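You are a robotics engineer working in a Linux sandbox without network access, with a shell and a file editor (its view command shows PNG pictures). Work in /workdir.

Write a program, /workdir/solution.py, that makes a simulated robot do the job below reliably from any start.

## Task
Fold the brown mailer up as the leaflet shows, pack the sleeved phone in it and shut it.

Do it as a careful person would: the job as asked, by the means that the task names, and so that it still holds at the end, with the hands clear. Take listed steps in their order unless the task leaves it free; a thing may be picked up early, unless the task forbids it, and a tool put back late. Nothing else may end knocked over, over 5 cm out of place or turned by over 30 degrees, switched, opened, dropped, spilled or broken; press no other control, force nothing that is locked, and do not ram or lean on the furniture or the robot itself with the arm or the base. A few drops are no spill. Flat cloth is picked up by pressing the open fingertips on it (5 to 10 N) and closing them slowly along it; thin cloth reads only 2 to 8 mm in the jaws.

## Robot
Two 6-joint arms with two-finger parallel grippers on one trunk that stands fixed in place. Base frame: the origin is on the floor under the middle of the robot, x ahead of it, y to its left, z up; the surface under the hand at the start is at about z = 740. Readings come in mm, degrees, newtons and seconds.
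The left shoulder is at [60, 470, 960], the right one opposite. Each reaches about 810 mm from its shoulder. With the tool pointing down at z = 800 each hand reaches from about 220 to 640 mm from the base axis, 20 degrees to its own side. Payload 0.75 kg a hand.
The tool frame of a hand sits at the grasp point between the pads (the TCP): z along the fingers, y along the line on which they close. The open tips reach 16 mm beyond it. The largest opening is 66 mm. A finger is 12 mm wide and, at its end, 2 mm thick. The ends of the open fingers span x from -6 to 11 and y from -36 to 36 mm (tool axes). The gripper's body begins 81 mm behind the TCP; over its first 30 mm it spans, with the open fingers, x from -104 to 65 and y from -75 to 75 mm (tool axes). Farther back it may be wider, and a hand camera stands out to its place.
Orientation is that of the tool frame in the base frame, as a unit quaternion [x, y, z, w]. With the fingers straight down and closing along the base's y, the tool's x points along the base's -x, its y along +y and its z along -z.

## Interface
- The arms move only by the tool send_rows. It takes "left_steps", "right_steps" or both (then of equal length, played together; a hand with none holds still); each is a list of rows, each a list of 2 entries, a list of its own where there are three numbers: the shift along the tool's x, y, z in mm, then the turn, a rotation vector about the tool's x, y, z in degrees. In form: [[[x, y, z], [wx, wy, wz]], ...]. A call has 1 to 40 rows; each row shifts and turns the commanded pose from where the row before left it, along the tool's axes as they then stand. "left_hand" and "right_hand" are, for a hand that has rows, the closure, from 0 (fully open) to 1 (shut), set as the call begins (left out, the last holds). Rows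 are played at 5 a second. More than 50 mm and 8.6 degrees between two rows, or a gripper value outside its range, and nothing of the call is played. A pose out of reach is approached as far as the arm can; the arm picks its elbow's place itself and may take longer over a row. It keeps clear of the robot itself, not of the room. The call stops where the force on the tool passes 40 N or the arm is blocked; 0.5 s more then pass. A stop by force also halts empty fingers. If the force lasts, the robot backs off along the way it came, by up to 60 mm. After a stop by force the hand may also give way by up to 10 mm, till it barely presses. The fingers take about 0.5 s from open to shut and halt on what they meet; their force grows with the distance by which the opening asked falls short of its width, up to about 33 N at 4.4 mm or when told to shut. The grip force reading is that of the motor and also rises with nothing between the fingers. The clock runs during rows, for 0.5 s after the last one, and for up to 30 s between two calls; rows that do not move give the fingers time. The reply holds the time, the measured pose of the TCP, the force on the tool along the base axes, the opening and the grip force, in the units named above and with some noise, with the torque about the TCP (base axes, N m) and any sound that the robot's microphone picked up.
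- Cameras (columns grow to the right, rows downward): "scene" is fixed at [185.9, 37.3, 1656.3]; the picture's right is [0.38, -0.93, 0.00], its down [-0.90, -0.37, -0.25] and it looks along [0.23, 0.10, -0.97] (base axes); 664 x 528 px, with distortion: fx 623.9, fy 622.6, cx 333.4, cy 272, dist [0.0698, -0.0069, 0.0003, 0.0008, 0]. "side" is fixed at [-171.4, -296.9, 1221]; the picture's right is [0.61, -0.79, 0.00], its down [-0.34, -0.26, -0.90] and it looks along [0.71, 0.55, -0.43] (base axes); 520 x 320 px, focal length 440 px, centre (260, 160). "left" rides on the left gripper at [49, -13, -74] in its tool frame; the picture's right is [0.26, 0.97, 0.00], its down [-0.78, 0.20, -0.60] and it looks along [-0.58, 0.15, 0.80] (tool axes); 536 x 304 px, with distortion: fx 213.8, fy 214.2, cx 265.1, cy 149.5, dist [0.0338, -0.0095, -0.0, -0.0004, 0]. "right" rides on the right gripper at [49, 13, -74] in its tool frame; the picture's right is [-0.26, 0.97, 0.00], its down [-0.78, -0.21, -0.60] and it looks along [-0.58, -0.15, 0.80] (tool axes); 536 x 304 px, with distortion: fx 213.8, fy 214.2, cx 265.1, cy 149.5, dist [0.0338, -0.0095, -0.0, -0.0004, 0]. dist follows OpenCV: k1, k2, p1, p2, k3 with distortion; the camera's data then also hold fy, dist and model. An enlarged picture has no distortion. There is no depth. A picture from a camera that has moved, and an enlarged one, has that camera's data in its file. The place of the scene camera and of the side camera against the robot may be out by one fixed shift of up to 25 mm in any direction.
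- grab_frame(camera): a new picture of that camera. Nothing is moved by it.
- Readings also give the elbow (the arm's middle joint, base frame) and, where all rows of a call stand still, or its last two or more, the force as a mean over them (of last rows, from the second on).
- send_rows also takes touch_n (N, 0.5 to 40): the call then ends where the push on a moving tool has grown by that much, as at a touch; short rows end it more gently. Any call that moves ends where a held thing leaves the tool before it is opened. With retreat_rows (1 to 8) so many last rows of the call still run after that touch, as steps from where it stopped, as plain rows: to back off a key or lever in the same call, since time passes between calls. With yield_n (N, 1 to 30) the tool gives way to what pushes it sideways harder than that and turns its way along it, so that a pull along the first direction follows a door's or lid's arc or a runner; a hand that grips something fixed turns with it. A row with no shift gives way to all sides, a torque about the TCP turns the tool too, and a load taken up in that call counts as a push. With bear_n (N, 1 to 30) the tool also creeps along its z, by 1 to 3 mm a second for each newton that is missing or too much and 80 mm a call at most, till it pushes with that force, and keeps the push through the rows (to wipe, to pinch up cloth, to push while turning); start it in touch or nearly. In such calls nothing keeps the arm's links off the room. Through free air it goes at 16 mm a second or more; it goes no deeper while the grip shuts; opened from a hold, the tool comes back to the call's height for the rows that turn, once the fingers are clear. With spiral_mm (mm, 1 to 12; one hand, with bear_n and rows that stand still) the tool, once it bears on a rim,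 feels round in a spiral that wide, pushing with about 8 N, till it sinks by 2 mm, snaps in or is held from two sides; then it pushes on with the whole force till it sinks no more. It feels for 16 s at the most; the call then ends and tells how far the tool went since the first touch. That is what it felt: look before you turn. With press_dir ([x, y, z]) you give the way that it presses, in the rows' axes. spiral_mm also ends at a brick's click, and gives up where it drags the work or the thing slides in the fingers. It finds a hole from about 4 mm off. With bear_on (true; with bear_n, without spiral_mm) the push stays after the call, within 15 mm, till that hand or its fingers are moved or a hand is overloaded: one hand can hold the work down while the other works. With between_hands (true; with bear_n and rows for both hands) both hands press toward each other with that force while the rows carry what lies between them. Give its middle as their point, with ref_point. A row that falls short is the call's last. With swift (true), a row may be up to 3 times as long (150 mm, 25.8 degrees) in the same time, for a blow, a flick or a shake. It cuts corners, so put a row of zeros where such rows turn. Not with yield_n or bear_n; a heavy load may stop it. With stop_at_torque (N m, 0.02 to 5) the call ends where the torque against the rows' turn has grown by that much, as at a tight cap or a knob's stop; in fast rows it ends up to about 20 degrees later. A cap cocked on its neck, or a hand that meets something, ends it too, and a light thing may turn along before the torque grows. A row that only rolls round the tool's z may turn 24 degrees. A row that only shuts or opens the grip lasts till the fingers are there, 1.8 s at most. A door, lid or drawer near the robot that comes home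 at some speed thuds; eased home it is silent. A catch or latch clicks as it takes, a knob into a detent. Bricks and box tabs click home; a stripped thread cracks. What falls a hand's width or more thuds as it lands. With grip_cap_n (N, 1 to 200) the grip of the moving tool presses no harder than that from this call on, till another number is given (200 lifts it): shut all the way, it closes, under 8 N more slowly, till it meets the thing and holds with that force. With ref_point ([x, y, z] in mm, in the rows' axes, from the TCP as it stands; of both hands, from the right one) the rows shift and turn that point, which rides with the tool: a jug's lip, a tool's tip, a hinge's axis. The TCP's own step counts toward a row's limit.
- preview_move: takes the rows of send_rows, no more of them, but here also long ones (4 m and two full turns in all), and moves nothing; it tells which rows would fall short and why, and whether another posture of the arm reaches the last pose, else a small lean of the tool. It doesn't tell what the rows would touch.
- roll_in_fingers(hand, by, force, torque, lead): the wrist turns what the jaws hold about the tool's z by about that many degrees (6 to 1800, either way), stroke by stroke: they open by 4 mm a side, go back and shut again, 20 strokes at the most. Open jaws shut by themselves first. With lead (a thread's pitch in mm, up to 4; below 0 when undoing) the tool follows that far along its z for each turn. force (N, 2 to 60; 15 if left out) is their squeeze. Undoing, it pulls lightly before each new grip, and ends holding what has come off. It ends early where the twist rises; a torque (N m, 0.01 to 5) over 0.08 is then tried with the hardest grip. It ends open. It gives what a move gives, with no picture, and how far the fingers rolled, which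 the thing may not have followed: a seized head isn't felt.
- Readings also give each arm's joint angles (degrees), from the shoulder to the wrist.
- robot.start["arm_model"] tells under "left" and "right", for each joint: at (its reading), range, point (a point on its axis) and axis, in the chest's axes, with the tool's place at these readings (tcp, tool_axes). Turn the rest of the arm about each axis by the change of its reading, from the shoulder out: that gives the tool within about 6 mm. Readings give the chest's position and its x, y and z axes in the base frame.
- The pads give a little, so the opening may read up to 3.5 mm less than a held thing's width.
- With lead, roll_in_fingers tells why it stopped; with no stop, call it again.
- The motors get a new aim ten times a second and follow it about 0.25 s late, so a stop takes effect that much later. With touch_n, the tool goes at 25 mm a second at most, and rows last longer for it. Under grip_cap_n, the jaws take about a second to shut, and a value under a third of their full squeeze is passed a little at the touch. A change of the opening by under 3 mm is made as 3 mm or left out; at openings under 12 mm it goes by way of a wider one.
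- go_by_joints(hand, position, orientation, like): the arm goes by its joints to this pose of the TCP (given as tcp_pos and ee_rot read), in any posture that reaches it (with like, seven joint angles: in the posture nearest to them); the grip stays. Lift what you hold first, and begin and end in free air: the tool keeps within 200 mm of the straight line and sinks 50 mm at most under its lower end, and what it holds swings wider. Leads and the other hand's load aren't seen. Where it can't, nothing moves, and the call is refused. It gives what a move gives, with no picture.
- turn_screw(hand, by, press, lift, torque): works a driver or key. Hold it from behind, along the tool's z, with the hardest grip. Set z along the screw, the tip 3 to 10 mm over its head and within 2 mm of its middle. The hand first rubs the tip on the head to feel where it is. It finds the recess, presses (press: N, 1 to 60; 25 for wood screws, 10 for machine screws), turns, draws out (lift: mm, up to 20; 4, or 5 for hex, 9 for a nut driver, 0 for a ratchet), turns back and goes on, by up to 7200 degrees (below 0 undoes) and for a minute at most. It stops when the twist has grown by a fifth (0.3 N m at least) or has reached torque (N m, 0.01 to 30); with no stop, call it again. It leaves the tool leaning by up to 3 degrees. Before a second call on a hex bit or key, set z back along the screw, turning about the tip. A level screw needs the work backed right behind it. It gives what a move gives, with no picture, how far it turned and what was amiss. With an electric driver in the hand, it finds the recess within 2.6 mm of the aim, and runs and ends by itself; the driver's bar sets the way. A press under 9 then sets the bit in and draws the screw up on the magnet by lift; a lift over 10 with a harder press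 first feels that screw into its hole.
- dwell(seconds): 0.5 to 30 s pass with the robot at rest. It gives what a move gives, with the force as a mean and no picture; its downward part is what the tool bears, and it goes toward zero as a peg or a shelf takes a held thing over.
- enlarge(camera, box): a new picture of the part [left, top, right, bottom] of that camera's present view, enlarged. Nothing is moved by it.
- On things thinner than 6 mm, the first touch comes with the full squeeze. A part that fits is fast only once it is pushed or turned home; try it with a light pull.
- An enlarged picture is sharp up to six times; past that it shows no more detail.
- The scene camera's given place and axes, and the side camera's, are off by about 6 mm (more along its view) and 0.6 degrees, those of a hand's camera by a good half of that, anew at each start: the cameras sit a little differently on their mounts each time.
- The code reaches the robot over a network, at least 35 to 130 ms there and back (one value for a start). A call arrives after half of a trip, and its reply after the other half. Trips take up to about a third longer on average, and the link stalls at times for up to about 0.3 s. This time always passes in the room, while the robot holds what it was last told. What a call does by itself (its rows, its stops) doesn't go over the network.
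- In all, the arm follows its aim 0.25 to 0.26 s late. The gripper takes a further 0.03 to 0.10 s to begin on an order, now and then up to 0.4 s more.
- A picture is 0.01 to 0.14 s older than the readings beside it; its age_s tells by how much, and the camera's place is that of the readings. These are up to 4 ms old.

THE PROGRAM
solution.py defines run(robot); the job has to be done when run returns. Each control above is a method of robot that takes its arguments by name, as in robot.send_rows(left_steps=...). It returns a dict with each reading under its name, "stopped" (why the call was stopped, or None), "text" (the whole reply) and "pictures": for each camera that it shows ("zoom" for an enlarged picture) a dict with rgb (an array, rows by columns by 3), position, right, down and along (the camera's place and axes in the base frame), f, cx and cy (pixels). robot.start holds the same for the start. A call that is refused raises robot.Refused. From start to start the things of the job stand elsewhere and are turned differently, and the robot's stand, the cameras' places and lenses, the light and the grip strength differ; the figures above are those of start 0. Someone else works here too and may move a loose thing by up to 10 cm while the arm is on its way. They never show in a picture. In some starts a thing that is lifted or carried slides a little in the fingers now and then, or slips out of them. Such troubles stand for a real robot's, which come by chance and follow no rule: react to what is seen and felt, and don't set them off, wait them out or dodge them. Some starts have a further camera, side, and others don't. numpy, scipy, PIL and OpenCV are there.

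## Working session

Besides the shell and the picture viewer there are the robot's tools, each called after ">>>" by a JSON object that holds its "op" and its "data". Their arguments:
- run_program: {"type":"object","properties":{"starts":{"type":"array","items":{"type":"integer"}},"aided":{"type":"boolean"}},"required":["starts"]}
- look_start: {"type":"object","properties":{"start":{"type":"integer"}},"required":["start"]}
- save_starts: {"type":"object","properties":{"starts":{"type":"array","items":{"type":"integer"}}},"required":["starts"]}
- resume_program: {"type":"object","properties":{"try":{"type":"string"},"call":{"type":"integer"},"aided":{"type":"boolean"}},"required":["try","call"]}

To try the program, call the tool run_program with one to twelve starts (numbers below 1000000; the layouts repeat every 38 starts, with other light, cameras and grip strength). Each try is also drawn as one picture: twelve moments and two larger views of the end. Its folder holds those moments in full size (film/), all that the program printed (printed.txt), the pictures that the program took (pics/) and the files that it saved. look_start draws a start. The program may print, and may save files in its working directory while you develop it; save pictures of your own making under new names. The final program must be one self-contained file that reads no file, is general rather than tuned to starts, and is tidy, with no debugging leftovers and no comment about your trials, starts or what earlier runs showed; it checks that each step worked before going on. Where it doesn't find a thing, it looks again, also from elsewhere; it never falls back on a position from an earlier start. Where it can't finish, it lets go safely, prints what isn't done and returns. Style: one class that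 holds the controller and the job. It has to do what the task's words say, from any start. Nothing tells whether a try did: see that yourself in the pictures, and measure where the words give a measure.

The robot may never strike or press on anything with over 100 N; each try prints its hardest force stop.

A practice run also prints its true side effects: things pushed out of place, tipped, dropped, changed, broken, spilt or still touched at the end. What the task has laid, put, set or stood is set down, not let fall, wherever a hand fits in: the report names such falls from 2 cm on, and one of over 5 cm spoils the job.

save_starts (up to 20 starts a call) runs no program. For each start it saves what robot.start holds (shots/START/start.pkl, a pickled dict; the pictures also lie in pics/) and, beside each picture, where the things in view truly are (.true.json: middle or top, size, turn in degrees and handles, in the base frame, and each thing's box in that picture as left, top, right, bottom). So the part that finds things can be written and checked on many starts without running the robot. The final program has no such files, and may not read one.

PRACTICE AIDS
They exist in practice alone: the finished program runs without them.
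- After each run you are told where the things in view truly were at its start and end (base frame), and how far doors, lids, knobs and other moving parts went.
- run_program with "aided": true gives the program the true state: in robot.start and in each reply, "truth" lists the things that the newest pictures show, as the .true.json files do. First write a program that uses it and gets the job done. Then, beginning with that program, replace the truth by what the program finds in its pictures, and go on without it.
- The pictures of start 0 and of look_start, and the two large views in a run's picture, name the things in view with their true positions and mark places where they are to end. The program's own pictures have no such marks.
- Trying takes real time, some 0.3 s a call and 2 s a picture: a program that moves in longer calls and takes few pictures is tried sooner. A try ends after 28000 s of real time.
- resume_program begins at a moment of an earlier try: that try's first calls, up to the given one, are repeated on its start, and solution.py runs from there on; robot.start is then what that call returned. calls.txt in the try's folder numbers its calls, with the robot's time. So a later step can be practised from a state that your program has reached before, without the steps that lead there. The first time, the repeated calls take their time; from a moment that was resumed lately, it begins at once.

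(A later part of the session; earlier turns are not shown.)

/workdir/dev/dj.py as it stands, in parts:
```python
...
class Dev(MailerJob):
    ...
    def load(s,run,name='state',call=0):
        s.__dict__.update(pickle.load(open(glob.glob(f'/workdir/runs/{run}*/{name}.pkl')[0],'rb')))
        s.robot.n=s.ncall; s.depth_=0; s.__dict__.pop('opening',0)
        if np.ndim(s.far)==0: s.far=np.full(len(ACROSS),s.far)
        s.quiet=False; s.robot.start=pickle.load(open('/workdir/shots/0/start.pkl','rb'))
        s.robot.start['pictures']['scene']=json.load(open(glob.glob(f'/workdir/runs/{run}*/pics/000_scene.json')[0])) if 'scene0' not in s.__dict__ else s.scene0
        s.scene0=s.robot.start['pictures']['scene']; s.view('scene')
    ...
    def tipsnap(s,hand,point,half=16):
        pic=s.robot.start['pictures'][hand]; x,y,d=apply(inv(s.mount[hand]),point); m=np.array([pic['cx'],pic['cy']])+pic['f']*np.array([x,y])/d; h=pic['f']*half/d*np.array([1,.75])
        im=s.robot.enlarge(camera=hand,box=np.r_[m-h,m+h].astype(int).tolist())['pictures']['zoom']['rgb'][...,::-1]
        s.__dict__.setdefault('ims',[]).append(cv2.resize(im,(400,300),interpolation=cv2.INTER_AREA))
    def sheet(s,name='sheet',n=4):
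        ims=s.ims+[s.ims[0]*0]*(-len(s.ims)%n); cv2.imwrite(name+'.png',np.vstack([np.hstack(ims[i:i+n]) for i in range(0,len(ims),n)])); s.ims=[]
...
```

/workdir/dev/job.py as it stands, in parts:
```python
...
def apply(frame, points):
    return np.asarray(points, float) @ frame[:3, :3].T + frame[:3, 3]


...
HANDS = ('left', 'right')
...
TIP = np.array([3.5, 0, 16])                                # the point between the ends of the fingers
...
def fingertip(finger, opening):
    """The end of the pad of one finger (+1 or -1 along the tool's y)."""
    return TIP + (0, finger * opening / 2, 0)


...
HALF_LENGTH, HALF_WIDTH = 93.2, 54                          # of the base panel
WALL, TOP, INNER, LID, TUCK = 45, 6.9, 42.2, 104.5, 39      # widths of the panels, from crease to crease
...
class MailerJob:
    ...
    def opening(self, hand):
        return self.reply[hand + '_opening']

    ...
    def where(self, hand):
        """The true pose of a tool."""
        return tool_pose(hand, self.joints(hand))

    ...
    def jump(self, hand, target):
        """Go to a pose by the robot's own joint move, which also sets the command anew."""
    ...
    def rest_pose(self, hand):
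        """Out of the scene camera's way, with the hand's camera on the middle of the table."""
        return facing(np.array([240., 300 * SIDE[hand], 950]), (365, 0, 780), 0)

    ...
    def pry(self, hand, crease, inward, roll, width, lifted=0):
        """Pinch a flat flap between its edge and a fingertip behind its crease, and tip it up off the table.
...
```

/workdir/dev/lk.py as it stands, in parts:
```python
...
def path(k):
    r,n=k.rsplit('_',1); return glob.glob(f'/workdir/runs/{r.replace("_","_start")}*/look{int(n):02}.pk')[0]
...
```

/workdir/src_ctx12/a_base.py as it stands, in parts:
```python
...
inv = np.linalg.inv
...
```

```bash
cd /workdir/dev; (python3 rp.py 140_start330 > /tmp/rp330.txt 2>&1 &); (python3 rp.py 140_start337 > /tmp/rp337.txt 2>&1 &); cat rp.py; cat rolltest.py; cat dj.py; cat ../runs/140_start330/printed.txt; cat ../runs/140_start337/printed.txt
```

```text
"""replay an unrecorded unaided run from its pictures alone: python3 rp.py RUN ; dumps lN.pkl (ncall = the look's last call)"""
from dry import *
from replay import Bot
import sys,os
class End(BaseException): pass
class RP(Dry):
    commands=MailerJob.commands; play=MailerJob.play; quiet=True
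    def __init__(s,run):
        s.bot=Bot(run); super().__init__(None); s.robot=s.bot; s.n=0
        s.calls=[int(l.split()[0]) for l in open(s.bot.dir+'/calls.txt') if 'grab' in l or 'enlarge' in l]; s.total=len(s.bot.files)
        s.bot.start.update({h+'_opening':66 for h in HANDS}); s.reply=s.bot.start
    def dbg(s,*a,**k): pass
    def note(s,*a): pass
    def take(s,n,r,k): return MailerJob.take(s,n,r,k)
    def adjust(s,sc): MailerJob.adjust(s,sc)
    def find_thing(s,*a): return MailerJob.find_thing(s,*a)
    def check_still(s):
        if s.bot.files[0].endswith('scene.png') and not s.bot.files[1].endswith('zoom.png'): s.view('scene')
    def seat_tabs(s,h): super().seat_tabs(h); s.clicks=2
    def attempt(s,what,*a): was=getattr(s,'what',''); s.what=what; MailerJob.attempt(s,what,*a); s.what=was
    def look(s,*c):
        if not s.bot.files: raise End
        old=dict(s.angle); MailerJob.look(s,*c); s.n+=1; call=s.calls[s.total-len(s.bot.files)-1]
        print(s.n,call,s.what,f'{s.share:.2f}',s.box[:2,3].round(),round(yaw_of(s.box),1),' '.join(f'{SH(k)} {v:.0f}' for k,v in s.angle.items() if k in c or k in('front','back') or abs(v-old[k])>3),flush=True)
        pickle.dump({k:v for k,v in s.__dict__.items() if k in('zero','mount','scene_frame','far','edge','box','angle','fixed','tray','tray_place','tray_moved','phone','surveys')}|{'ncall':call},open(f'{s.bot.dir}/l{s.n}.pkl','wb'))
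j=RP(sys.argv[1])
try:
    for st in j.ALL: getattr(j,st)()
except (End,IndexError,Trouble) as e: print('end',repr(e))
import sys; sys.path.insert(0,'/workdir/dev')
from dj import *
class D(Dev):
    def dbg(s,tag,hand=None,cams=None):
        if tag[:4] not in ('roll','bend','end','rock','pres','star'): return
        T,a=s.truth('scene',hand); Mi=inv(s.box); w=s.reply[hand+'_opening']; c=s.contact[hand]; c=np.array([c[0],np.sign(c[1])*w/2,c[2]]); m=T.get('brown mailer',{})
        sg=END[hand]; pt=apply(Mi@s.where(hand),c); er=apply(Mi@s.where(hand),TIP)-apply(Mi@s.wanted(hand),TIP); F=s.reply[hand+'_ft_force']@s.box[:3,:3]
        print(f"{tag:8} a {93.2-sg*pt[0]:4.1f} z {pt[2]:4.1f} e {-sg*er[0]:4.1f} {er[2]:4.1f} w {w} g {s.reply[hand+'_gripper_force']} F {sg*F[0]:4.1f} {F[2]:4.1f} |",*[a.get(n,'-') for n in SIDE_FLAP[hand]],'| ears',a.get(hand+' front ear','-'),a.get(hand+' back ear','-'),'| fb',a.get('front','-'),a.get('back','-'),*m.get('centre',[])[:2])
def go(robot,run,dump,hand,cls=D,more=True):
    j=cls(robot); j.load(run,dump)
    for h in HANDS: j.jump(h,j.rest_pose(h))
    j.dbg('start',hand)
    j.hold_side(OTHER[hand]); j.clicks=0
    try:
        j.roll_over(hand)
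        if more: j.pinch_wall(hand); j.seat_tabs(hand)
    except Trouble as t: print(t)
    print('clicks',j.clicks); return j
"""dev wrapper round the assembled job"""
import glob,json,pickle,numpy as np
src=''.join(open(f).read() for f in sorted(glob.glob('/workdir/src/[a-y]_*.py'))); open('/workdir/dev/job.py','w').write(src)
from job import *
np.set_printoptions(precision=1,suppress=True,linewidth=220)
NM={'front wall':'front','back wall':'back','lid':'lid','tuck flap':'tuck'}
for h in HANDS: NM.update({f'{h} {a}':f'{h} {b}' for a,b in {'outer wall':'outer','wall top':'top','inner wall':'inner','front ear':'front ear','back ear':'back ear','lid wing':'wing'}.items()})
SH=lambda n:''.join(w[0].upper() if w in HANDS else w[0]+'e' if w in('front','back') and 'ear' in n else '' if w=='ear' else w for w in n.split())
def fit_truth(T):
    A=[];B=[]
    if 'brown mailer' not in T: return None
    A.append((0,0)); B.append(T['brown mailer']['centre'][:2]); y0=T['brown mailer']['yaw']
    for k,p in (('front wall',(0,-54)),('back wall',(0,54)),('left outer wall',(-93.2,0)),('right outer wall',(93.2,0))):
        if 'brown mailer '+k in T: A.append(p); B.append(T['brown mailer '+k]['pivot'][:2])
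    A=np.c_[np.array(A,float),np.zeros(len(A))]; B=np.array(B)
    x=least_squares(lambda x:np.r_[(apply(on_table(*x),A)[:,:2]-B).ravel(),x[2]-y0],[*B[0],y0]).x
    return on_table(*x)
class Spy:
    def __init__(s,r): s.r=r; s.n=0
    def __getattr__(s,n):
        f=getattr(s.r,n)
        if not callable(f) or n=='Refused': return f
        def g(**k):
            s.n+=1; r=f(**k)
            if 'out of reach' in r.get('text',''): print('SHORT',[l[:300] for l in r['text'].split('\n') if 'reach' in l])
            if r.get('stopped'): print('STOP',r['stopped'][:70])
            if r.get("heard"): print("HEARD",r["heard"])
            return r
        return g
class Dev(MailerJob):
    quiet=False; eps=1.2; tags=()
    def truth(s,*cams):
        T={}
        for c in cams:
            for t in s.robot.grab_frame(camera=c).get('truth',[]): T[t['name']]=t
        return T,{NM[k[13:]]:t['now'] for k,t in T.items() if k[13:] in NM}
    def dbg(s,tag,hand=None,cams=None):
        if s.quiet is True: return
        loud=s.quiet!=2 or tag in s.tags
        T,a=({},{}) if not loud else s.truth(*(cams or ([hand] if hand else ['scene']))); m=T.get('brown mailer',{}); o=''
        if hand:
            Mi=inv(s.box); w=s.reply[hand+'_opening']; c=s.contact[hand]; c=np.array([c[0],np.sign(c[1])*w/2,c[2]])
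            o=f"pt {apply(Mi@s.where(hand),c)} err {apply(Mi@s.where(hand),TIP)-apply(Mi@s.wanted(hand),TIP)} w {w} g {s.reply[hand+'_gripper_force']} F {s.reply[hand+'_ft_force']@s.box[:3,:3]} oF {s.reply[OTHER[hand]+'_ft_force']@s.box[:3,:3]}"
        last=getattr(s,'_a',{}); (print if loud else s.trace)(tag,o,{SH(k):v for k,v in a.items() if abs(v-last.get(k,0))>s.eps},*([m['centre'],m['yaw'],m['tilt']] if m else [])); s._a={**last,**{k:v for k,v in a.items() if abs(v-last.get(k,0))>s.eps}}
    def trace(s,*a): print(s.robot.n,*a,file=open('trace.txt','a'))
    def __init__(s,robot): super().__init__(Spy(robot)); s.robot.n=0
    def play(s,h,path,*a,**k):
        super().play(h,path,*a,**k)
        if not isinstance(s.robot.r,type): open('log.txt','a').write(' '.join(f'{v:.3f}' for v in np.r_[SIDE[h],s.goal[h],s.heading[h],s.force[h],s.joints(h)-s.goal[h],s.reply[h+'_ft_force'],getattr(s,'bias',{h:np.zeros(6)})[h]])+'\n')
    def note(s,*a):
        if a[0]=='STEP': s.trace(*a)
        if a[0]!='shot' or a[2]<.45: print(*[round(float(v),2) if isinstance(v,(float,np.floating)) else v for v in a])
    def take(s,n,r,k):
        v=super().take(n,r,k); s.__dict__.setdefault('T',{}).update({t['name']:t for t in r.get('truth',[])}); s.__dict__.setdefault('P',{})[n]=(r['pictures'][k],v.frame); return v
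    def look(s,*creases):
        s.T={}; P=s.P={}; old=(s.box,dict(s.angle)); s.nlook=getattr(s,'nlook',0)+1
        try: super().look(*creases)
        finally:
            a={NM[k[13:]]:t['now'] for k,t in s.T.items() if k[13:] in NM}; b=fit_truth(s.T)
            if b is not None: b=getattr(s,'gauge',np.eye(4))@b
            pickle.dump(dict(pics=P,old=old,creases=creases,box=s.box if b is None else b,angle={**s.angle,**a},fresh=list(a),T=s.T),open(f'look{s.nlook:02}.pk','wb'))
            print(f'LOOK{s.nlook} {s.share:.2f}',s.box[:2,3].round(),round(yaw_of(s.box),1),'' if b is None else f'e{apply(inv(b),s.box[:3,3])[:2]} {wrap(yaw_of(s.box)-yaw_of(b)):.1f}',
              ' '.join(f"{SH(k)} {v:.0f}"+(f'/{a[k]:.0f}' if k in a else '') for k,v in s.angle.items() if k in creases or abs(v-old[1][k])>3 or abs(v-a.get(k,v))>5))
    def check_still(s):
        try: super().check_still()
        finally:
            if s.still>10: print('still',s.still)
    def find_thing(s,name,so,k,h):
        s.T={}; f=super().find_thing(name,so,k,h); t=s.T.get('sleeved phone' if name=='phone' else 'blue parts tray')
        if t and h: print('  true',(f[:2,3]-apply(s.gauge,t['centre'])[:2]),round(wrap(2*(yaw_of(f)-t['yaw']))/2))
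        return f
    def adjust(s,scene):
        super().adjust(scene); b=fit_truth(getattr(s,'T',{}))
        if b is not None: s.gauge=s.box@inv(b); print('GAUGE',s.box[:2,3]-b[:2,3],round(yaw_of(s.gauge),2))
    def dump(s,name='state',loud=True):
        pickle.dump({a:v for a,v in s.__dict__.items() if a not in('robot','reply','P','overview')}|{'ncall':s.robot.n+1},open(name+'.pkl','wb')); s.robot.dwell(seconds=.5); (print if loud else s.trace)('DUMP',name,s.robot.n)
    def load(s,run,name='state',call=0):
        s.__dict__.update(pickle.load(open(glob.glob(f'/workdir/runs/{run}*/{name}.pkl')[0],'rb')))
        s.robot.n=s.ncall; s.depth_=0; s.__dict__.pop('opening',0)
        if np.ndim(s.far)==0: s.far=np.full(len(ACROSS),s.far)
        s.quiet=False; s.robot.start=pickle.load(open('/workdir/shots/0/start.pkl','rb'))
        s.robot.start['pictures']['scene']=json.load(open(glob.glob(f'/workdir/runs/{run}*/pics/000_scene.json')[0])) if 'scene0' not in s.__dict__ else s.scene0
        s.scene0=s.robot.start['pictures']['scene']; s.view('scene')
    def snap(s,hand,name,box=(150,60,390,240)):
        cv2.imwrite(name+'.png',s.robot.enlarge(camera=hand,box=list(box))['pictures']['zoom']['rgb'][...,::-1])
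    def tipsnap(s,hand,point,half=16):
        pic=s.robot.start['pictures'][hand]; x,y,d=apply(inv(s.mount[hand]),point); m=np.array([pic['cx'],pic['cy']])+pic['f']*np.array([x,y])/d; h=pic['f']*half/d*np.array([1,.75])
        im=s.robot.enlarge(camera=hand,box=np.r_[m-h,m+h].astype(int).tolist())['pictures']['zoom']['rgb'][...,::-1]
        s.__dict__.setdefault('ims',[]).append(cv2.resize(im,(400,300),interpolation=cv2.INTER_AREA))
    def sheet(s,name='sheet',n=4):
        ims=s.ims+[s.ims[0]*0]*(-len(s.ims)%n); cv2.imwrite(name+'.png',np.vstack([np.hstack(ims[i:i+n]) for i in range(0,len(ims),n)])); s.ims=[]
    def attempt(s,what,done,step,*a):
        was=done(); s.depth_=getattr(s,'depth_',0)+1; n=itertools.count()
        def noted(): s.note('STEP',what,next(n)); step()
        try: super().attempt(what,done,noted,*a)
        finally: s.depth_-=1
        if not was and not s.depth_: s.dump(what.replace(' ','_'),False)
    def stages(s,*names):
        try:
            for n in names: getattr(s,n)(); s.dump(n)
        except (Trouble,GiveUp,s.robot.Refused) as t: print('NOT DONE',t); s.dump('fail')
    ALL=('prepare','raise_walls','fold_ears','fold_sides','pack_phone','shut_lid','return_tray','inspect')
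    def main(s,first='prepare',tags=()):
        import sys,time
        s.quiet=2; s.tags=tags; t=time.time(); sys.stdout=open('out.txt','w',buffering=1)
        try: s.stages(*s.ALL[s.ALL.index(first):])
        finally:
            sys.stdout=sys.__stdout__; L=open('out.txt').read().split('\n')
            print([l for l in L if l.startswith('NOT') or l.startswith('STEP') and l[-1]!='0'],round(time.time()-t))
lift the tuck flap: once more
lift the right side flap: once more
lift the left side flap: once more
latch the left side wall: the flap has jammed on the ears
latch the left side wall: once more
latch the left side wall: the flap has jammed on the ears
latch the left side wall: once more
latch the left side wall: the flap has jammed on the ears
latch the left side wall: once more
latch the left side wall: the flap has jammed on the ears
latch the left side wall: once more
latch the left side wall: the flap has jammed on the ears
latch the left side wall: once more
latch the left side wall: the flap has jammed on the ears
latch the left side wall: once more
latch the left side wall: the flap has jammed on the ears
latch the left side wall: once more
latch the left side wall: the flap has jammed on the ears
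Gave up: could not latch the left side wall. Not done: latch the side walls, pack the phone, shut the lid, put the tray back, see that the lid stays shut.
lay the blank ready: once more
lay the blank ready: once more
lay the blank ready: once more
lift the front wall: once more
lift the front wall: once more
lift the front wall: once more
lift the front wall: once more
lift the front wall: once more
lift the front wall: once more
lift the front wall: once more
Gave up: could not lift the front wall. Not done: raise the front and back walls, fold the ears in, latch the side walls, pack the phone, shut the lid, put the tray back, see that the lid stays shut.
```

View /workdir/runs/140_start337/film.png

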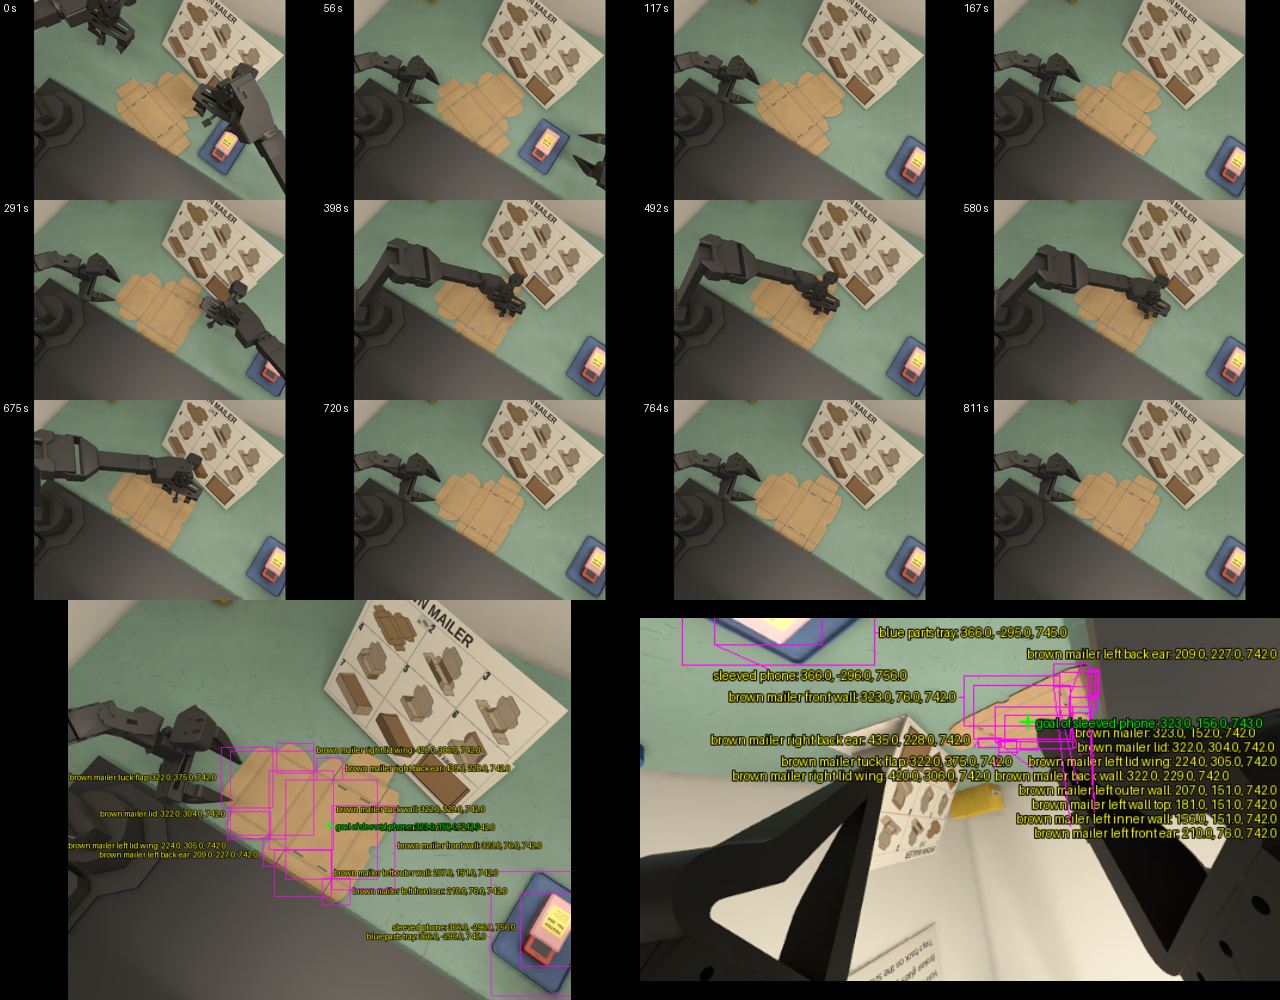

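```bash
cd /workdir/runs/140_start337; wc -l calls.txt; tail -62 calls.txt | cut -c1-260; ls pics | tail -12; ls film
```

```text
451 calls.txt
390 697.1 s send_rows
391 698.5 s send_rows
392 700.1 s send_rows
393 701.5 s send_rows
394 703.5 s send_rows
395 704.7 s send_rows
396 706.1 s send_rows
397 707.7 s send_rows
398 711.1 s send_rows
399 711.9 s go_by_joints
400 713.1 s send_rows
401 714.5 s send_rows
402 716.1 s send_rows
403 719.5 s send_rows
404 720.4 s go_by_joints
405 720.5 s grab_frame
406 724.0 s send_rows
407 725.7 s send_rows
408 725.8 s grab_frame
409 727.4 s send_rows
410 729.0 s send_rows
411 730.4 s send_rows
412 732.4 s send_rows
413 734.2 s send_rows
414 735.2 s send_rows
415 737.6 s send_rows
416 740.4 s send_rows
417 748.0 s send_rows
418 752.6 s dwell
419 754.4 s send_rows
420 755.6 s send_rows
421 757.0 s send_rows
422 758.6 s send_rows
423 760.2 s send_rows
424 763.4 s send_rows
425 764.3 s go_by_joints
426 764.4 s grab_frame
427 764.7 s enlarge
428 764.9 s enlarge
429 770.2 s send_rows
430 771.8 s send_rows
431 771.9 s grab_frame
432 773.5 s send_rows
433 775.1 s send_rows
434 776.5 s send_rows
435 778.5 s send_rows
436 780.3 s send_rows
437 781.3 s send_rows
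438 783.8 s send_rows
439 786.5 s send_rows
440 794.2 s send_rows
441 798.8 s dwell
442 800.6 s send_rows
443 801.8 s send_rows
444 803.1 s send_rows
445 804.7 s send_rows
446 806.3 s send_rows
447 809.5 s send_rows
448 810.3 s go_by_joints
449 810.4 s grab_frame
450 810.8 s enlarge
451 810.9 s enlarge
465_zoom.json
465_zoom.png
466_zoom.json
466_zoom.png
469_scene.json
469_scene.png
487_scene.json
487_scene.png
488_zoom.json
488_zoom.png
489_zoom.json
489_zoom.png
00_0s.png
01_56s.png
02_117s.png
03_167s.png
04_291s.png
05_398s.png
06_492s.png
07_580s.png
08_675s.png
09_720s.png
10_764s.png
11_811s.png
```

```bash
cd /workdir; sed -n 1,135p src/a_base.py; cat /tmp/rp337.txt /tmp/rp330.txt
```

```text
"""Fold the brown mailer, pack the sleeved phone in it and shut it.

The job follows the leaflet: front and back walls up, ears in, side walls up and rolled over till their tabs
click, phone in, wings and tuck flap bent, lid shut. Each crease is bent past its angle and held there, since
card springs back. After each step, a model of the mailer is fitted to new pictures; a step that has not worked
is done again.

Lengths are in mm, angles in degrees and forces in N. A pose is a 4 x 4 matrix. The mailer's frame has its
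origin under the middle of the base panel, x along its length and y toward the lid.
"""
import itertools
import math
import re
from types import SimpleNamespace

import cv2
import numpy as np
from numpy.linalg import inv, norm
from scipy.optimize import least_squares
from scipy.spatial.transform import Rotation


# ---------------------------------------------------------------- geometry

TABLE = 740.


def sin(angle):
    return np.sin(np.radians(angle))


def cos(angle):
    return np.cos(np.radians(angle))


def atan2(y, x):
    return math.degrees(math.atan2(y, x))


def wrap(angle):
    return (angle + 180) % 360 - 180


def rot(x=0., y=0., z=0.):
    """Rotation matrix of a rotation vector."""
    angle = math.sqrt(x * x + y * y + z * z)
    if angle < 1e-9:
        return np.eye(3)
    k = np.array([[0, -z, y], [z, 0, -x], [-y, x, 0]]) / angle
    return np.eye(3) + sin(angle) * k + (1 - cos(angle)) * k @ k


def rotvec(matrix):
    return np.degrees(Rotation.from_matrix(matrix).as_rotvec())


def pose(position=(0, 0, 0), turn=np.eye(3)):
    result = np.eye(4)
    result[:3, :3], result[:3, 3] = turn, position
    return result


def apply(frame, points):
    return np.asarray(points, float) @ frame[:3, :3].T + frame[:3, 3]


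def above(frame, height):
    return pose((0, 0, height)) @ frame


def on_table(x, y, yaw):
    return pose((x, y, TABLE), rot(z=yaw))


def yaw_of(frame):
    return atan2(frame[1, 0], frame[0, 0])


def near(frame, other, mm, degrees):
    return norm(frame[:2, 3] - other[:2, 3]) <= mm and abs(wrap(yaw_of(frame) - yaw_of(other))) <= degrees


def steps(first, last, size):
    """Evenly spaced values after `first` up to `last`, at most `size` apart."""
    return np.linspace(first, last, max(1, math.ceil(abs(last - first) / size)) + 1)[1:]


def between(start, end, mm=8, degrees=3):
    """Poses on the table that lead evenly from one to another, both included."""
    shift, turn = end[:2, 3] - start[:2, 3], wrap(yaw_of(end) - yaw_of(start))
    count = math.ceil(max(1, norm(shift) / mm, abs(turn) / degrees))
    return [on_table(*(start[:2, 3] + shift * t), yaw_of(start) + turn * t) for t in np.linspace(0, 1, count + 1)]


# ---------------------------------------------------------------- the arms

HANDS = ('left', 'right')
SIDE = {'left': 1, 'right': -1}
OTHER = {'left': 'right', 'right': 'left'}
SHOULDER = {hand: np.array([60, 470 * SIDE[hand], 960]) for hand in HANDS}
UPPER_ARM, ELBOW_OFFSET, FOREARM, WRIST_TO_TCP = 300, 59.55, 300, 199.7
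JOINT_RANGE = np.array([[-175, 175], [-104, 71], [2, 178], [-175, 175], [11, 126], [-175, 175]])
JOINT_STIFFNESS = np.radians([150, 265, 240, 70, 82, 50])   # N m per degree
OPEN = 66.                                                  # the largest opening
FULL_SQUEEZE = 200                                          # the value that lifts the cap on the grip force
TIP = np.array([3.5, 0, 16])                                # the point between the ends of the fingers
NO_FORCE = np.zeros(3)
CAMERA_MOUNT = {'left': pose((48.7, -12.85, -73.7), rot(-31.14, -23.96, 72.43)),
                'right': pose((48.7, 12.85, -73.7), rot(-25.67, -33.37, 100.79))}
# Outer corners of the gripper's rail and cameras, in the tool frame.
GRIPPER = np.array([(x, side * y, z) for side in (-1, 1) for x, y, z in (
    (-35, 75, -81), (25, 75, -81), (-104, 23, -89), (65, 25, -74), (22, 45, -64), (30, 30, -200))])
STAND_FRONT, STAND_TOP = 182, 845                           # the room that the robot's stand takes
LANE = 130                                                  # both arms can work on the mailer so far to the left
ACROSS = np.arange(-400, 600, 2)                            # places across the table, from right to left
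LEAFLET_LEAN = .5                                           # it leans back by at least so many mm for each mm up
# Azimuth, dip and roll of the left hand when it photographs the blank; the right hand mirrors them.
SURVEY = ((40, 80, 0), (50, 80, -70), (10, 65, 0), (60, 55, -50), (105, 55, -30), (90, 55, 40), (60, 60, 100))


class Trouble(Exception):
    """A step was stopped or cannot be made."""


class GiveUp(Exception):
    """A step has failed too often."""


def links(hand, q):
    """Frames of the six joints and of the tool, for joint angles q."""
    s = SIDE[hand]
    frames = [pose(SHOULDER[hand], rot(z=-s * q[0]))]
    for shift, turn in (((0, 0, 0), rot(y=q[1])), ((ELBOW_OFFSET, 0, UPPER_ARM), rot(y=q[2] - 90)),
                        ((FOREARM - 100, 0, 0), rot(x=-s * q[3])), ((100, 0, 0), rot(y=q[4])),
                        ((100, 0, 0), rot(x=-s * q[5])), ((WRIST_TO_TCP - 100, 0, 0), rot(y=90))):
Traceback (most recent call last):
  File "/workdir/dev/rp.py", line 2, in <module>
    from dry import *
  File "/workdir/dev/dry.py", line 2, in <module>
    from dj import *
  File "/workdir/dev/dj.py", line 7, in <module>
    for h in HANDS: NM.update({f'{h} {a}':f'{h} {b}' for a,b in {'outer wall':'outer','wall top':'top','inner wall':'inner','front ear':'front ear','back ear':'back ear','lid wing':'wing'}.items()})
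             ^^^^^
NameError: name 'HANDS' is not defined
```

```bash
cd /workdir/dev; wc -c /tmp/rp337.txt /tmp/rp330.txt; pgrep -af rp.py; (python3 rp.py 140_start337 > /tmp/rp337.txt 2>&1 &); grep -n "PRY_EFFORTS" ../src/*.py; sed -n 135,294p ../src/a_base.py
```

```text
483 /tmp/rp337.txt
  0 /tmp/rp330.txt
483 total
../src/a_base.py:243:PRY_EFFORTS = ((20, 10.5), (25, 9.5), (17, 9))              # weight and squeeze to tip a flap up, taken in turn
../src/e_ops.py:186:        weight, squeeze = PRY_EFFORTS[self.slips % len(PRY_EFFORTS)]
                        ((100, 0, 0), rot(x=-s * q[5])), ((WRIST_TO_TCP - 100, 0, 0), rot(y=90))):
        frames.append(frames[-1] @ pose(shift, turn))
    return frames


def tool_pose(hand, q):
    return links(hand, q)[-1]


def joints_for(hand, target):
    """Joint angles for a tool pose, with the wrist bent downward."""
    s, upper = SIDE[hand], math.hypot(ELBOW_OFFSET, UPPER_ARM)
    wrist = target[:3, 3] - WRIST_TO_TCP * target[:3, 2] - SHOULDER[hand]
    out, far = math.hypot(*wrist[:2]), norm(wrist)
    spread = (upper ** 2 + far ** 2 - FOREARM ** 2) / (2 * upper * far)
    if spread > 1:
        raise Trouble(f'the {hand} hand cannot reach so far')
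    up = atan2(wrist[2], out) + math.degrees(math.acos(spread))
    q1 = -s * atan2(wrist[1], wrist[0])
    q2 = 90 - up - atan2(ELBOW_OFFSET, UPPER_ARM)
    q3 = 90 - q2 - atan2(wrist[2] - upper * sin(up), out - upper * cos(up))
    r = (rot(z=-s * q1) @ rot(y=q2 + q3 - 90)).T @ target[:3, :3] @ rot(y=-90)
    q5 = math.degrees(math.acos(np.clip(r[0, 0], -1, 1)))
    return np.array([q1, q2, q3, -s * atan2(r[1, 0], -r[2, 0]), q5, -s * atan2(r[0, 1], r[0, 2])])


def leeway(q):
    """Distance of the nearest joint from the end of its range."""
    return min((q - JOINT_RANGE[:, 0]).min(), (JOINT_RANGE[:, 1] - q).min())


def overdrive(hand, q, heading, force, point):
    """How far to command each joint beyond q: to beat its sag, to beat its friction in the way that it is
    heading (-1 to 1), and to push with a force at a point of the tool."""
    frames, s = links(hand, q), SIDE[hand]
    elbow, wrist = (math.hypot(*(frames[i][:2, 3] - frames[0][:2, 3])) / 1000 for i in (2, 4))
    sag = np.array([0, .21 + .25 * elbow + 2.3 * wrist, .21 + .37 * (wrist - elbow), 0, .02, 0])
    friction = np.array([.15, .61 + 1.84 * elbow + .2 * wrist, .41, .14, .17, .17])
    contact = apply(frames[-1], point)
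    torque = [sign * np.cross(frame[:3, axis], contact - frame[:3, 3]) @ force / 1000
              for frame, axis, sign in zip(frames, (2, 1, 1, 0, 1, 0), (-s, 1, 1, -s, 1, -s))]
    return heading * friction - sag + torque / JOINT_STIFFNESS


def aim(azimuth, dip, roll=0.):
    """Tool axes with the fingers along an azimuth, dipped below level; at roll 0 the jaws are level."""
    return rot(z=azimuth) @ rot(y=dip - 90) @ np.diag([-1., 1, -1]) @ rot(z=roll)


def upright(hand, position, heading, lean):
    """Tool axes with the fingers down, leant so that they point away from the shoulder."""
    away = np.asarray(position[:2]) - SHOULDER[hand][:2]
    away = away * lean / norm(away)
    return rot(away[1], -away[0]) @ aim(heading, 90)


def leaning(x, y, heading):
    """Tool axes with the fingers down and the wrist leant toward x and y by so many degrees."""
    return rot(-y, x) @ aim(heading, 90)


def place(position, axes, point=TIP):
    """Tool pose that brings a point of the tool to a position."""
    return pose(np.asarray(position, float) - axes @ point, axes)


def facing(position, target, roll):
    """Tool pose that has a target in the half of its camera's picture that the fingers leave free."""
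    x, y, z = np.asarray(target) - position
    return place(position, aim(atan2(y, x), atan2(-z, math.hypot(x, y)), roll) @ rot(y=18))


def fingertip(finger, opening):
    """The end of the pad of one finger (+1 or -1 along the tool's y)."""
    return TIP + (0, finger * opening / 2, 0)


def touching(frame, spot, axes, finger=0, opening=0):
    """Tool pose that has one finger, or else the shut fingers, touch a panel's outer face at a spot."""
    halves = (0, finger) if finger else (-1, 1)
    corners = np.array([(x, half * thick, z) for xs, thick, z in (((-6, 6), 2, 0), ((-13.5, 9), 11, -22))
                        for x in xs for half in halves])
    depth = (corners @ axes.T @ frame[:3, 2]).max()
    return place(apply(frame, spot) - depth * frame[:3, 2], axes, fingertip(finger, opening))


def line(start, end, mm, degrees):
    """Tool poses that take the fingertips straight from one pose to another."""
    turn = rotvec(end[:3, :3] @ start[:3, :3].T)
    first, last = apply(start, TIP), apply(end, TIP)
    count = max(1, math.ceil(norm(last - first) / mm - 1e-6), math.ceil(norm(turn) / degrees - 1e-6))
    return [place(first + (last - first) * t, rot(*turn * t) @ start[:3, :3]) for t in steps(0, count, 1) / count]


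# ---------------------------------------------------------------- the mailer

CARD = 2.8                                                  # thickness of the card
MID = CARD / 2
HALF_LENGTH, HALF_WIDTH = 93.2, 54                          # of the base panel
WALL, TOP, INNER, LID, TUCK = 45, 6.9, 42.2, 104.5, 39      # widths of the panels, from crease to crease
INNER_CREASE = HALF_LENGTH + WALL + TOP                     # places of creases on the flat blank
LID_CREASE = HALF_WIDTH + WALL
TUCK_CREASE = LID_CREASE + LID
RIM = 47.6                                                  # height of a latched side wall
LID_CAUGHT = 66                                             # from this angle on, the front wall bars the tuck flap
BLANK_MIDDLE = np.array([0, 43, 0])
END = {'left': -1, 'right': 1}                              # the end of the mailer's x that each hand works on
SIDE_FLAP = {hand: [f'{hand} {part}' for part in ('outer', 'top', 'inner')] for hand in HANDS}
PRY_EFFORTS = ((20, 10.5), (25, 9.5), (17, 9))              # weight and squeeze to tip a flap up, taken in turn


def die_cut():
    """For each panel: its parent, a point on its crease, the crease's axis and its outline on the flat blank."""
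    def both_ends(half):
        return half + [(-x, y) for x, y in half[::-1] if x]

    def both_sides(half):
        return half + [(x, -y) for x, y in half[::-1]]

    front = [(0, -88.3), (5.4, -89.7), (9.4, -93.6), (10.8, -99), (90, -99), (90, -54)]
    tuck = [(77.2, 203.5), (77.2, 220.5), (75.5, 229), (70.8, 236), (63.6, 240.8), (55.2, 242.5)]
    ear = [(90, 56.4), (135.5, 56.6), (139.2, 60.6), (139.2, 81), (114.3, 95.2), (90, 96.8)]
    inner = [(145.1, 51.2), (187.3, 48.3), (187.3, 38.5), (190.1, 36.7), (190.1, 19.5), (187.3, 17.7)]
    wing = [(82, 101.3), (87.7, 102.4), (93.7, 106), (99.6, 112.3), (105.6, 121), (111.5, 132.3),
            (117.5, 145.8), (117.5, 184.5), (82, 196.8)]
    panels = {'base': (None, None, None, both_ends([(93.2, -54), (93.2, 54)])),
              'front': ('base', (0, -HALF_WIDTH), (-1, 0), both_ends(front)),
              'back': ('base', (0, HALF_WIDTH), (1, 0), both_ends([(90, 54), (90, 99)])),
              'lid': ('back', (0, LID_CREASE), (1, 0), both_ends([(82, 99), (82, 203.5)])),
              'tuck': ('lid', (0, TUCK_CREASE), (1, 0), both_ends(tuck))}
    for hand, s in END.items():
        for name, parent, crease, outline in (
                ('outer', 'base', HALF_LENGTH, both_sides([(93.2, 54), (98.5, 55.3), (138.2, 55.3)])),
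                ('top', f'{hand} outer', HALF_LENGTH + WALL, both_sides([(138.2, 51.2), (145.1, 51.2)])),
                ('inner', f'{hand} top', INNER_CREASE, both_sides(inner)),
                ('front ear', 'front', 90, [(x, -y) for x, y in ear]),
                ('back ear', 'back', 90, ear),
                ('wing', 'lid', 82, wing)):
            panels[f'{hand} {name}'] = (parent, (s * crease, 0), (0, -s), [(s * x, y) for x, y in outline])
    return panels


PANELS = die_cut()


def panel_frames(box, angles):
    """Frames that carry each panel from the flat blank to its place, for the mailer's pose and its creases' angles."""
    frames = {'base': box}
    for name, (parent, crease, axis, _) in PANELS.items():
        if parent:
            turn = rot(axis[0] * angles.get(name, 0), axis[1] * angles.get(name, 0))
            pivot = np.array([*crease, MID])
            frames[name] = frames[parent] @ pose(pivot - turn @ pivot, turn)
    return frames


def span(lengths, angles):
    """End of a chain of panels, as inward distance from its first crease and height."""
    slopes = np.cumsum(angles)
    return np.array([-np.dot(lengths, cos(slopes)), MID + np.dot(lengths, sin(slopes))])
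```

```bash
cd /workdir/runs; grep -c "lift the" 140_*/printed.txt 137_*/printed.txt 131_*/printed.txt | tr '\n' ' '; echo; cat 140_*/printed.txt 137_*/printed.txt 131_*/printed.txt | grep "^lift" | sort | uniq -c; for d in 140_* 137_* 131_*; do echo $d $(grep -c "^lift the front" $d/printed.txt) $(grep -c "^lift the tuck" $d/printed.txt) $(grep -c "^lift the right" $d/printed.txt) $(grep -c "^lift the left" $d/printed.txt); done | awk '$2+$3+$4+$5>1'
```

```text
140_start327/printed.txt:0 140_start328/printed.txt:1 140_start329/printed.txt:1 140_start330/printed.txt:3 140_start331/printed.txt:0 140_start332/printed.txt:0 140_start333/printed.txt:2 140_start335/printed.txt:0 140_start336/printed.txt:0 140_start337/printed.txt:8 140_start338/printed.txt:0 140_start339/printed.txt:0 137_start315/printed.txt:1 137_start316/printed.txt:0 137_start317/printed.txt:0 137_start318/printed.txt:0 137_start319/printed.txt:0 137_start320/printed.txt:0 137_start321/printed.txt:1 137_start322/printed.txt:0 137_start323/printed.txt:0 137_start324/printed.txt:0 137_start325/printed.txt:0 137_start326/printed.txt:3 131_start305/printed.txt:1 131_start306/printed.txt:0 131_start307/printed.txt:0 131_start308/printed.txt:0 131_start309/printed.txt:0 131_start310/printed.txt:1 131_start311/printed.txt:1 131_start312/printed.txt:2 131_start313/printed.txt:2 131_start314/printed.txt:0 131_start334/printed.txt:1 131_start340/printed.txt:0 
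      9 lift the front wall: once more
      1 lift the front wall: stopped in row 11 (right hand): the force on the tool passed its limit at 40 N (the readings are from after the stop); the commanded pose is now the measured one
      1 lift the front wall: stopped in row 3 (right hand): the force on the tool passed its limit at 40 N (the readings are from after the stop); the commanded pose is now the measured one
      1 lift the front wall: stopped in row 6 (right hand): the force on the tool passed its limit at 40 N (the readings are from after the stop); the commanded pose is now the measured one
      2 lift the left side flap: once more
      6 lift the right side flap: once more
      7 lift the tuck flap: once more
140_start330 0 1 1 1
140_start333 2 0 0 0
140_start337 7 0 0 0
137_start326 0 2 1 0
131_start312 2 0 0 0
131_start313 0 0 1 1
```

```bash
sleep 75; cat /tmp/rp337.txt; echo; cat /tmp/rp330.txt
```

```text
lay the blank ready: once more
lay the blank ready: once more
lay the blank ready: once more
1 244 lift the front wall 0.98 [317. 143.] -1.0 front 1 back -0
lift the front wall: once more
2 267 lift the front wall 0.98 [315. 154.] -0.9 front 1 back -0
lift the front wall: once more
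3 290 lift the front wall 0.98 [313. 164.] -0.7 front 1 back -0
lift the front wall: once more
4 336 lift the front wall 0.98 [319. 142.] 0.1 front 1 back -0
lift the front wall: once more
5 359 lift the front wall 0.98 [316. 152.] 0.3 front 1 back -0
lift the front wall: once more
6 382 lift the front wall 0.97 [313. 166.] 0.6 front 1 back -0
lift the front wall: once more
7 428 lift the front wall 0.98 [318. 145.] 0.0 front 1 back -0
lift the front wall: once more
8 451 lift the front wall 0.98 [316. 153.] 0.2 front 1 back -0
Traceback (most recent call last):
  File "/workdir/dev/rp.py", line 28, in <module>
    for st in j.ALL: getattr(j,st)()
                     ~~~~~~~~~~~~~^^
  File "/workdir/dev/job.py", line 1770, in raise_walls
    self.fold('lift the front wall', ['front'], 8, lift_front)
    ~~~~~~~~~^^^^^^^^^^^^^^^^^^^^^^^^^^^^^^^^^^^^^^^^^^^^^^^^^
  File "/workdir/dev/job.py", line 1676, in fold
    self.attempt(what, lambda: sum(self.angle[name] for name in creases) >= least, step,
    ~~~~~~~~~~~~^^^^^^^^^^^^^^^^^^^^^^^^^^^^^^^^^^^^^^^^^^^^^^^^^^^^^^^^^^^^^^^^^^^^^^^^
  File "/workdir/dev/rp.py", line 20, in attempt
    def attempt(s,what,*a): was=getattr(s,'what',''); s.what=what; MailerJob.attempt(s,what,*a); s.what=was
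                                                                   ~~~~~~~~~~~~~~~~~^^^^^^^^^^^
  File "/workdir/dev/job.py", line 1672, in attempt
    raise GiveUp(f'could not {what}')
job.GiveUp: could not lift the front wall

1 177 lift the front wall 1.00 [350.  20.] 1.7 front 13 back -0
2 200 lift the tuck flap 1.00 [349.  19.] 1.8 front 13 back 0 tuck 4
lift the tuck flap: once more
3 225 lift the tuck flap 1.00 [347.  15.] 1.3 front 13 back 0 tuck 19
4 261 raise the front wall 0.96 [349.  12.] 1.7 front 88 back 0 Lfe -14 Rfe -14
5 295 lift the back wall 0.94 [350.  13.] 1.6 front 89 back 47
6 309 move the mailer 0.97 [320.  69.] -89.4 front 86 back 46
7 353 raise the back wall 0.97 [315.  69.] -87.6 front 85 back 90 Lbe -15 Rbe -15
8 367 move the mailer 0.96 [367.  19.] -89.5 front 85 back 89
9 398 fold the right back ear 0.95 [370.  17.] -89.4 front 85 back 85 Rbe 89
10 427 fold the right front ear 0.96 [372.  14.] -89.4 front 82 back 84 Rfe 87
11 458 fold the left back ear 0.96 [373.  15.] -89.4 front 81 back 84 Lbe 89
12 487 fold the left front ear 0.96 [373.  16.] -89.5 front 81 back 83 Lfe 88
13 501 move the mailer 0.98 [347.  39.] -90.1 front 86 back 83
14 527 lift the right side flap 0.98 [351.  55.] -91.2 front 87 back 83 Router -1 Rtop -1 Rinner 10
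15 530 lift the right side flap 0.97 [351.  55.] -91.2 front 88 back 83 Router -0 Rinner 8
lift the right side flap: once more
16 544 move the mailer 0.98 [350.  40.] -90.0 front 88 back 83
17 569 lift the right side flap 0.98 [350.  44.] -89.5 front 88 back 82 Router -1 Rtop 11 Rinner 4
18 572 lift the right side flap 0.98 [350.  44.] -89.5 front 88 back 82 Router 0 Rinner 15
19 611 raise the right side wall 0.97 [351.  41.] -89.6 front 88 back 87 Router 51 Rtop 52 Rinner 26
20 614 raise the right side wall 0.97 [351.  41.] -89.5 front 88 back 87 Router 51 Rinner 25
21 660 latch the right side wall 0.97 [351.  39.] -89.7 front 87 back 90 Router 90 Rtop 99 Rinner 57
22 674 press the right side wall home 0.97 [351.  39.] -89.8 front 87 back 90
23 688 move the mailer 0.99 [350.   1.] -89.6 front 87 back 91
24 714 lift the left side flap 1.00 [352. -11.] -89.2 front 88 back 91 Louter -1 Ltop 9 Linner -1
25 717 lift the left side flap 1.00 [352. -11.] -89.1 front 88 back 91 Louter 0 Linner 7
lift the left side flap: once more
26 742 lift the left side flap 1.00 [351. -15.] -89.1 front 88 back 90 Louter -0 Ltop 11 Linner 5
27 745 lift the left side flap 1.00 [351. -15.] -89.1 front 88 back 91 Louter 0 Linner 16
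```

```bash
cd /workdir; cat > solution.py <<'E'
import sys; sys.path.insert(0,'/workdir/dev')
from dj import *
def run(robot):
    j=Dev(robot); j.load('140_start337','l1')
    for h in HANDS: j.jump(h,j.rest_pose(h))
    print('zero',j.zero, j.box[:2,3]); j.dbg('start',None)
    j.tags=()
    class_dbg=j.dbg
    def dbg(tag,hand=None,cams=None):
        class_dbg(tag,hand,('scene',hand) if hand else None)
        if hand:
            w=j.opening(hand); print('   tips',apply(inv(j.box)@j.where(hand),[fingertip(f,w) for f in (1,-1)]).ravel())
            if tag in('pressed','pinched','lifted'): j.tipsnap(hand,TIP,45)
    j.dbg=dbg
    try: j.pry('left',(45,-HALF_WIDTH),90,90,WALL)
    except Trouble as t: print(t)
    j.sheet('sheet',2)
E
cat /tmp/rp330.txt | tail -n +31
```

```text
28 783 raise the left side wall 0.99 [352. -11.] -88.9 front 87 back 90 Louter 51 Ltop 66 Linner 10
29 786 raise the left side wall 0.99 [352. -11.] -88.9 front 87 back 90 Louter 52 Linner 24
30 817 latch the left side wall 0.99 [347. -17.] -89.1 front 89 back 90 Louter 53 Ltop 63 Linner 37
31 820 latch the left side wall 0.98 [346. -17.] -89.1 front 90 back 90 Louter 54 Linner 46
```

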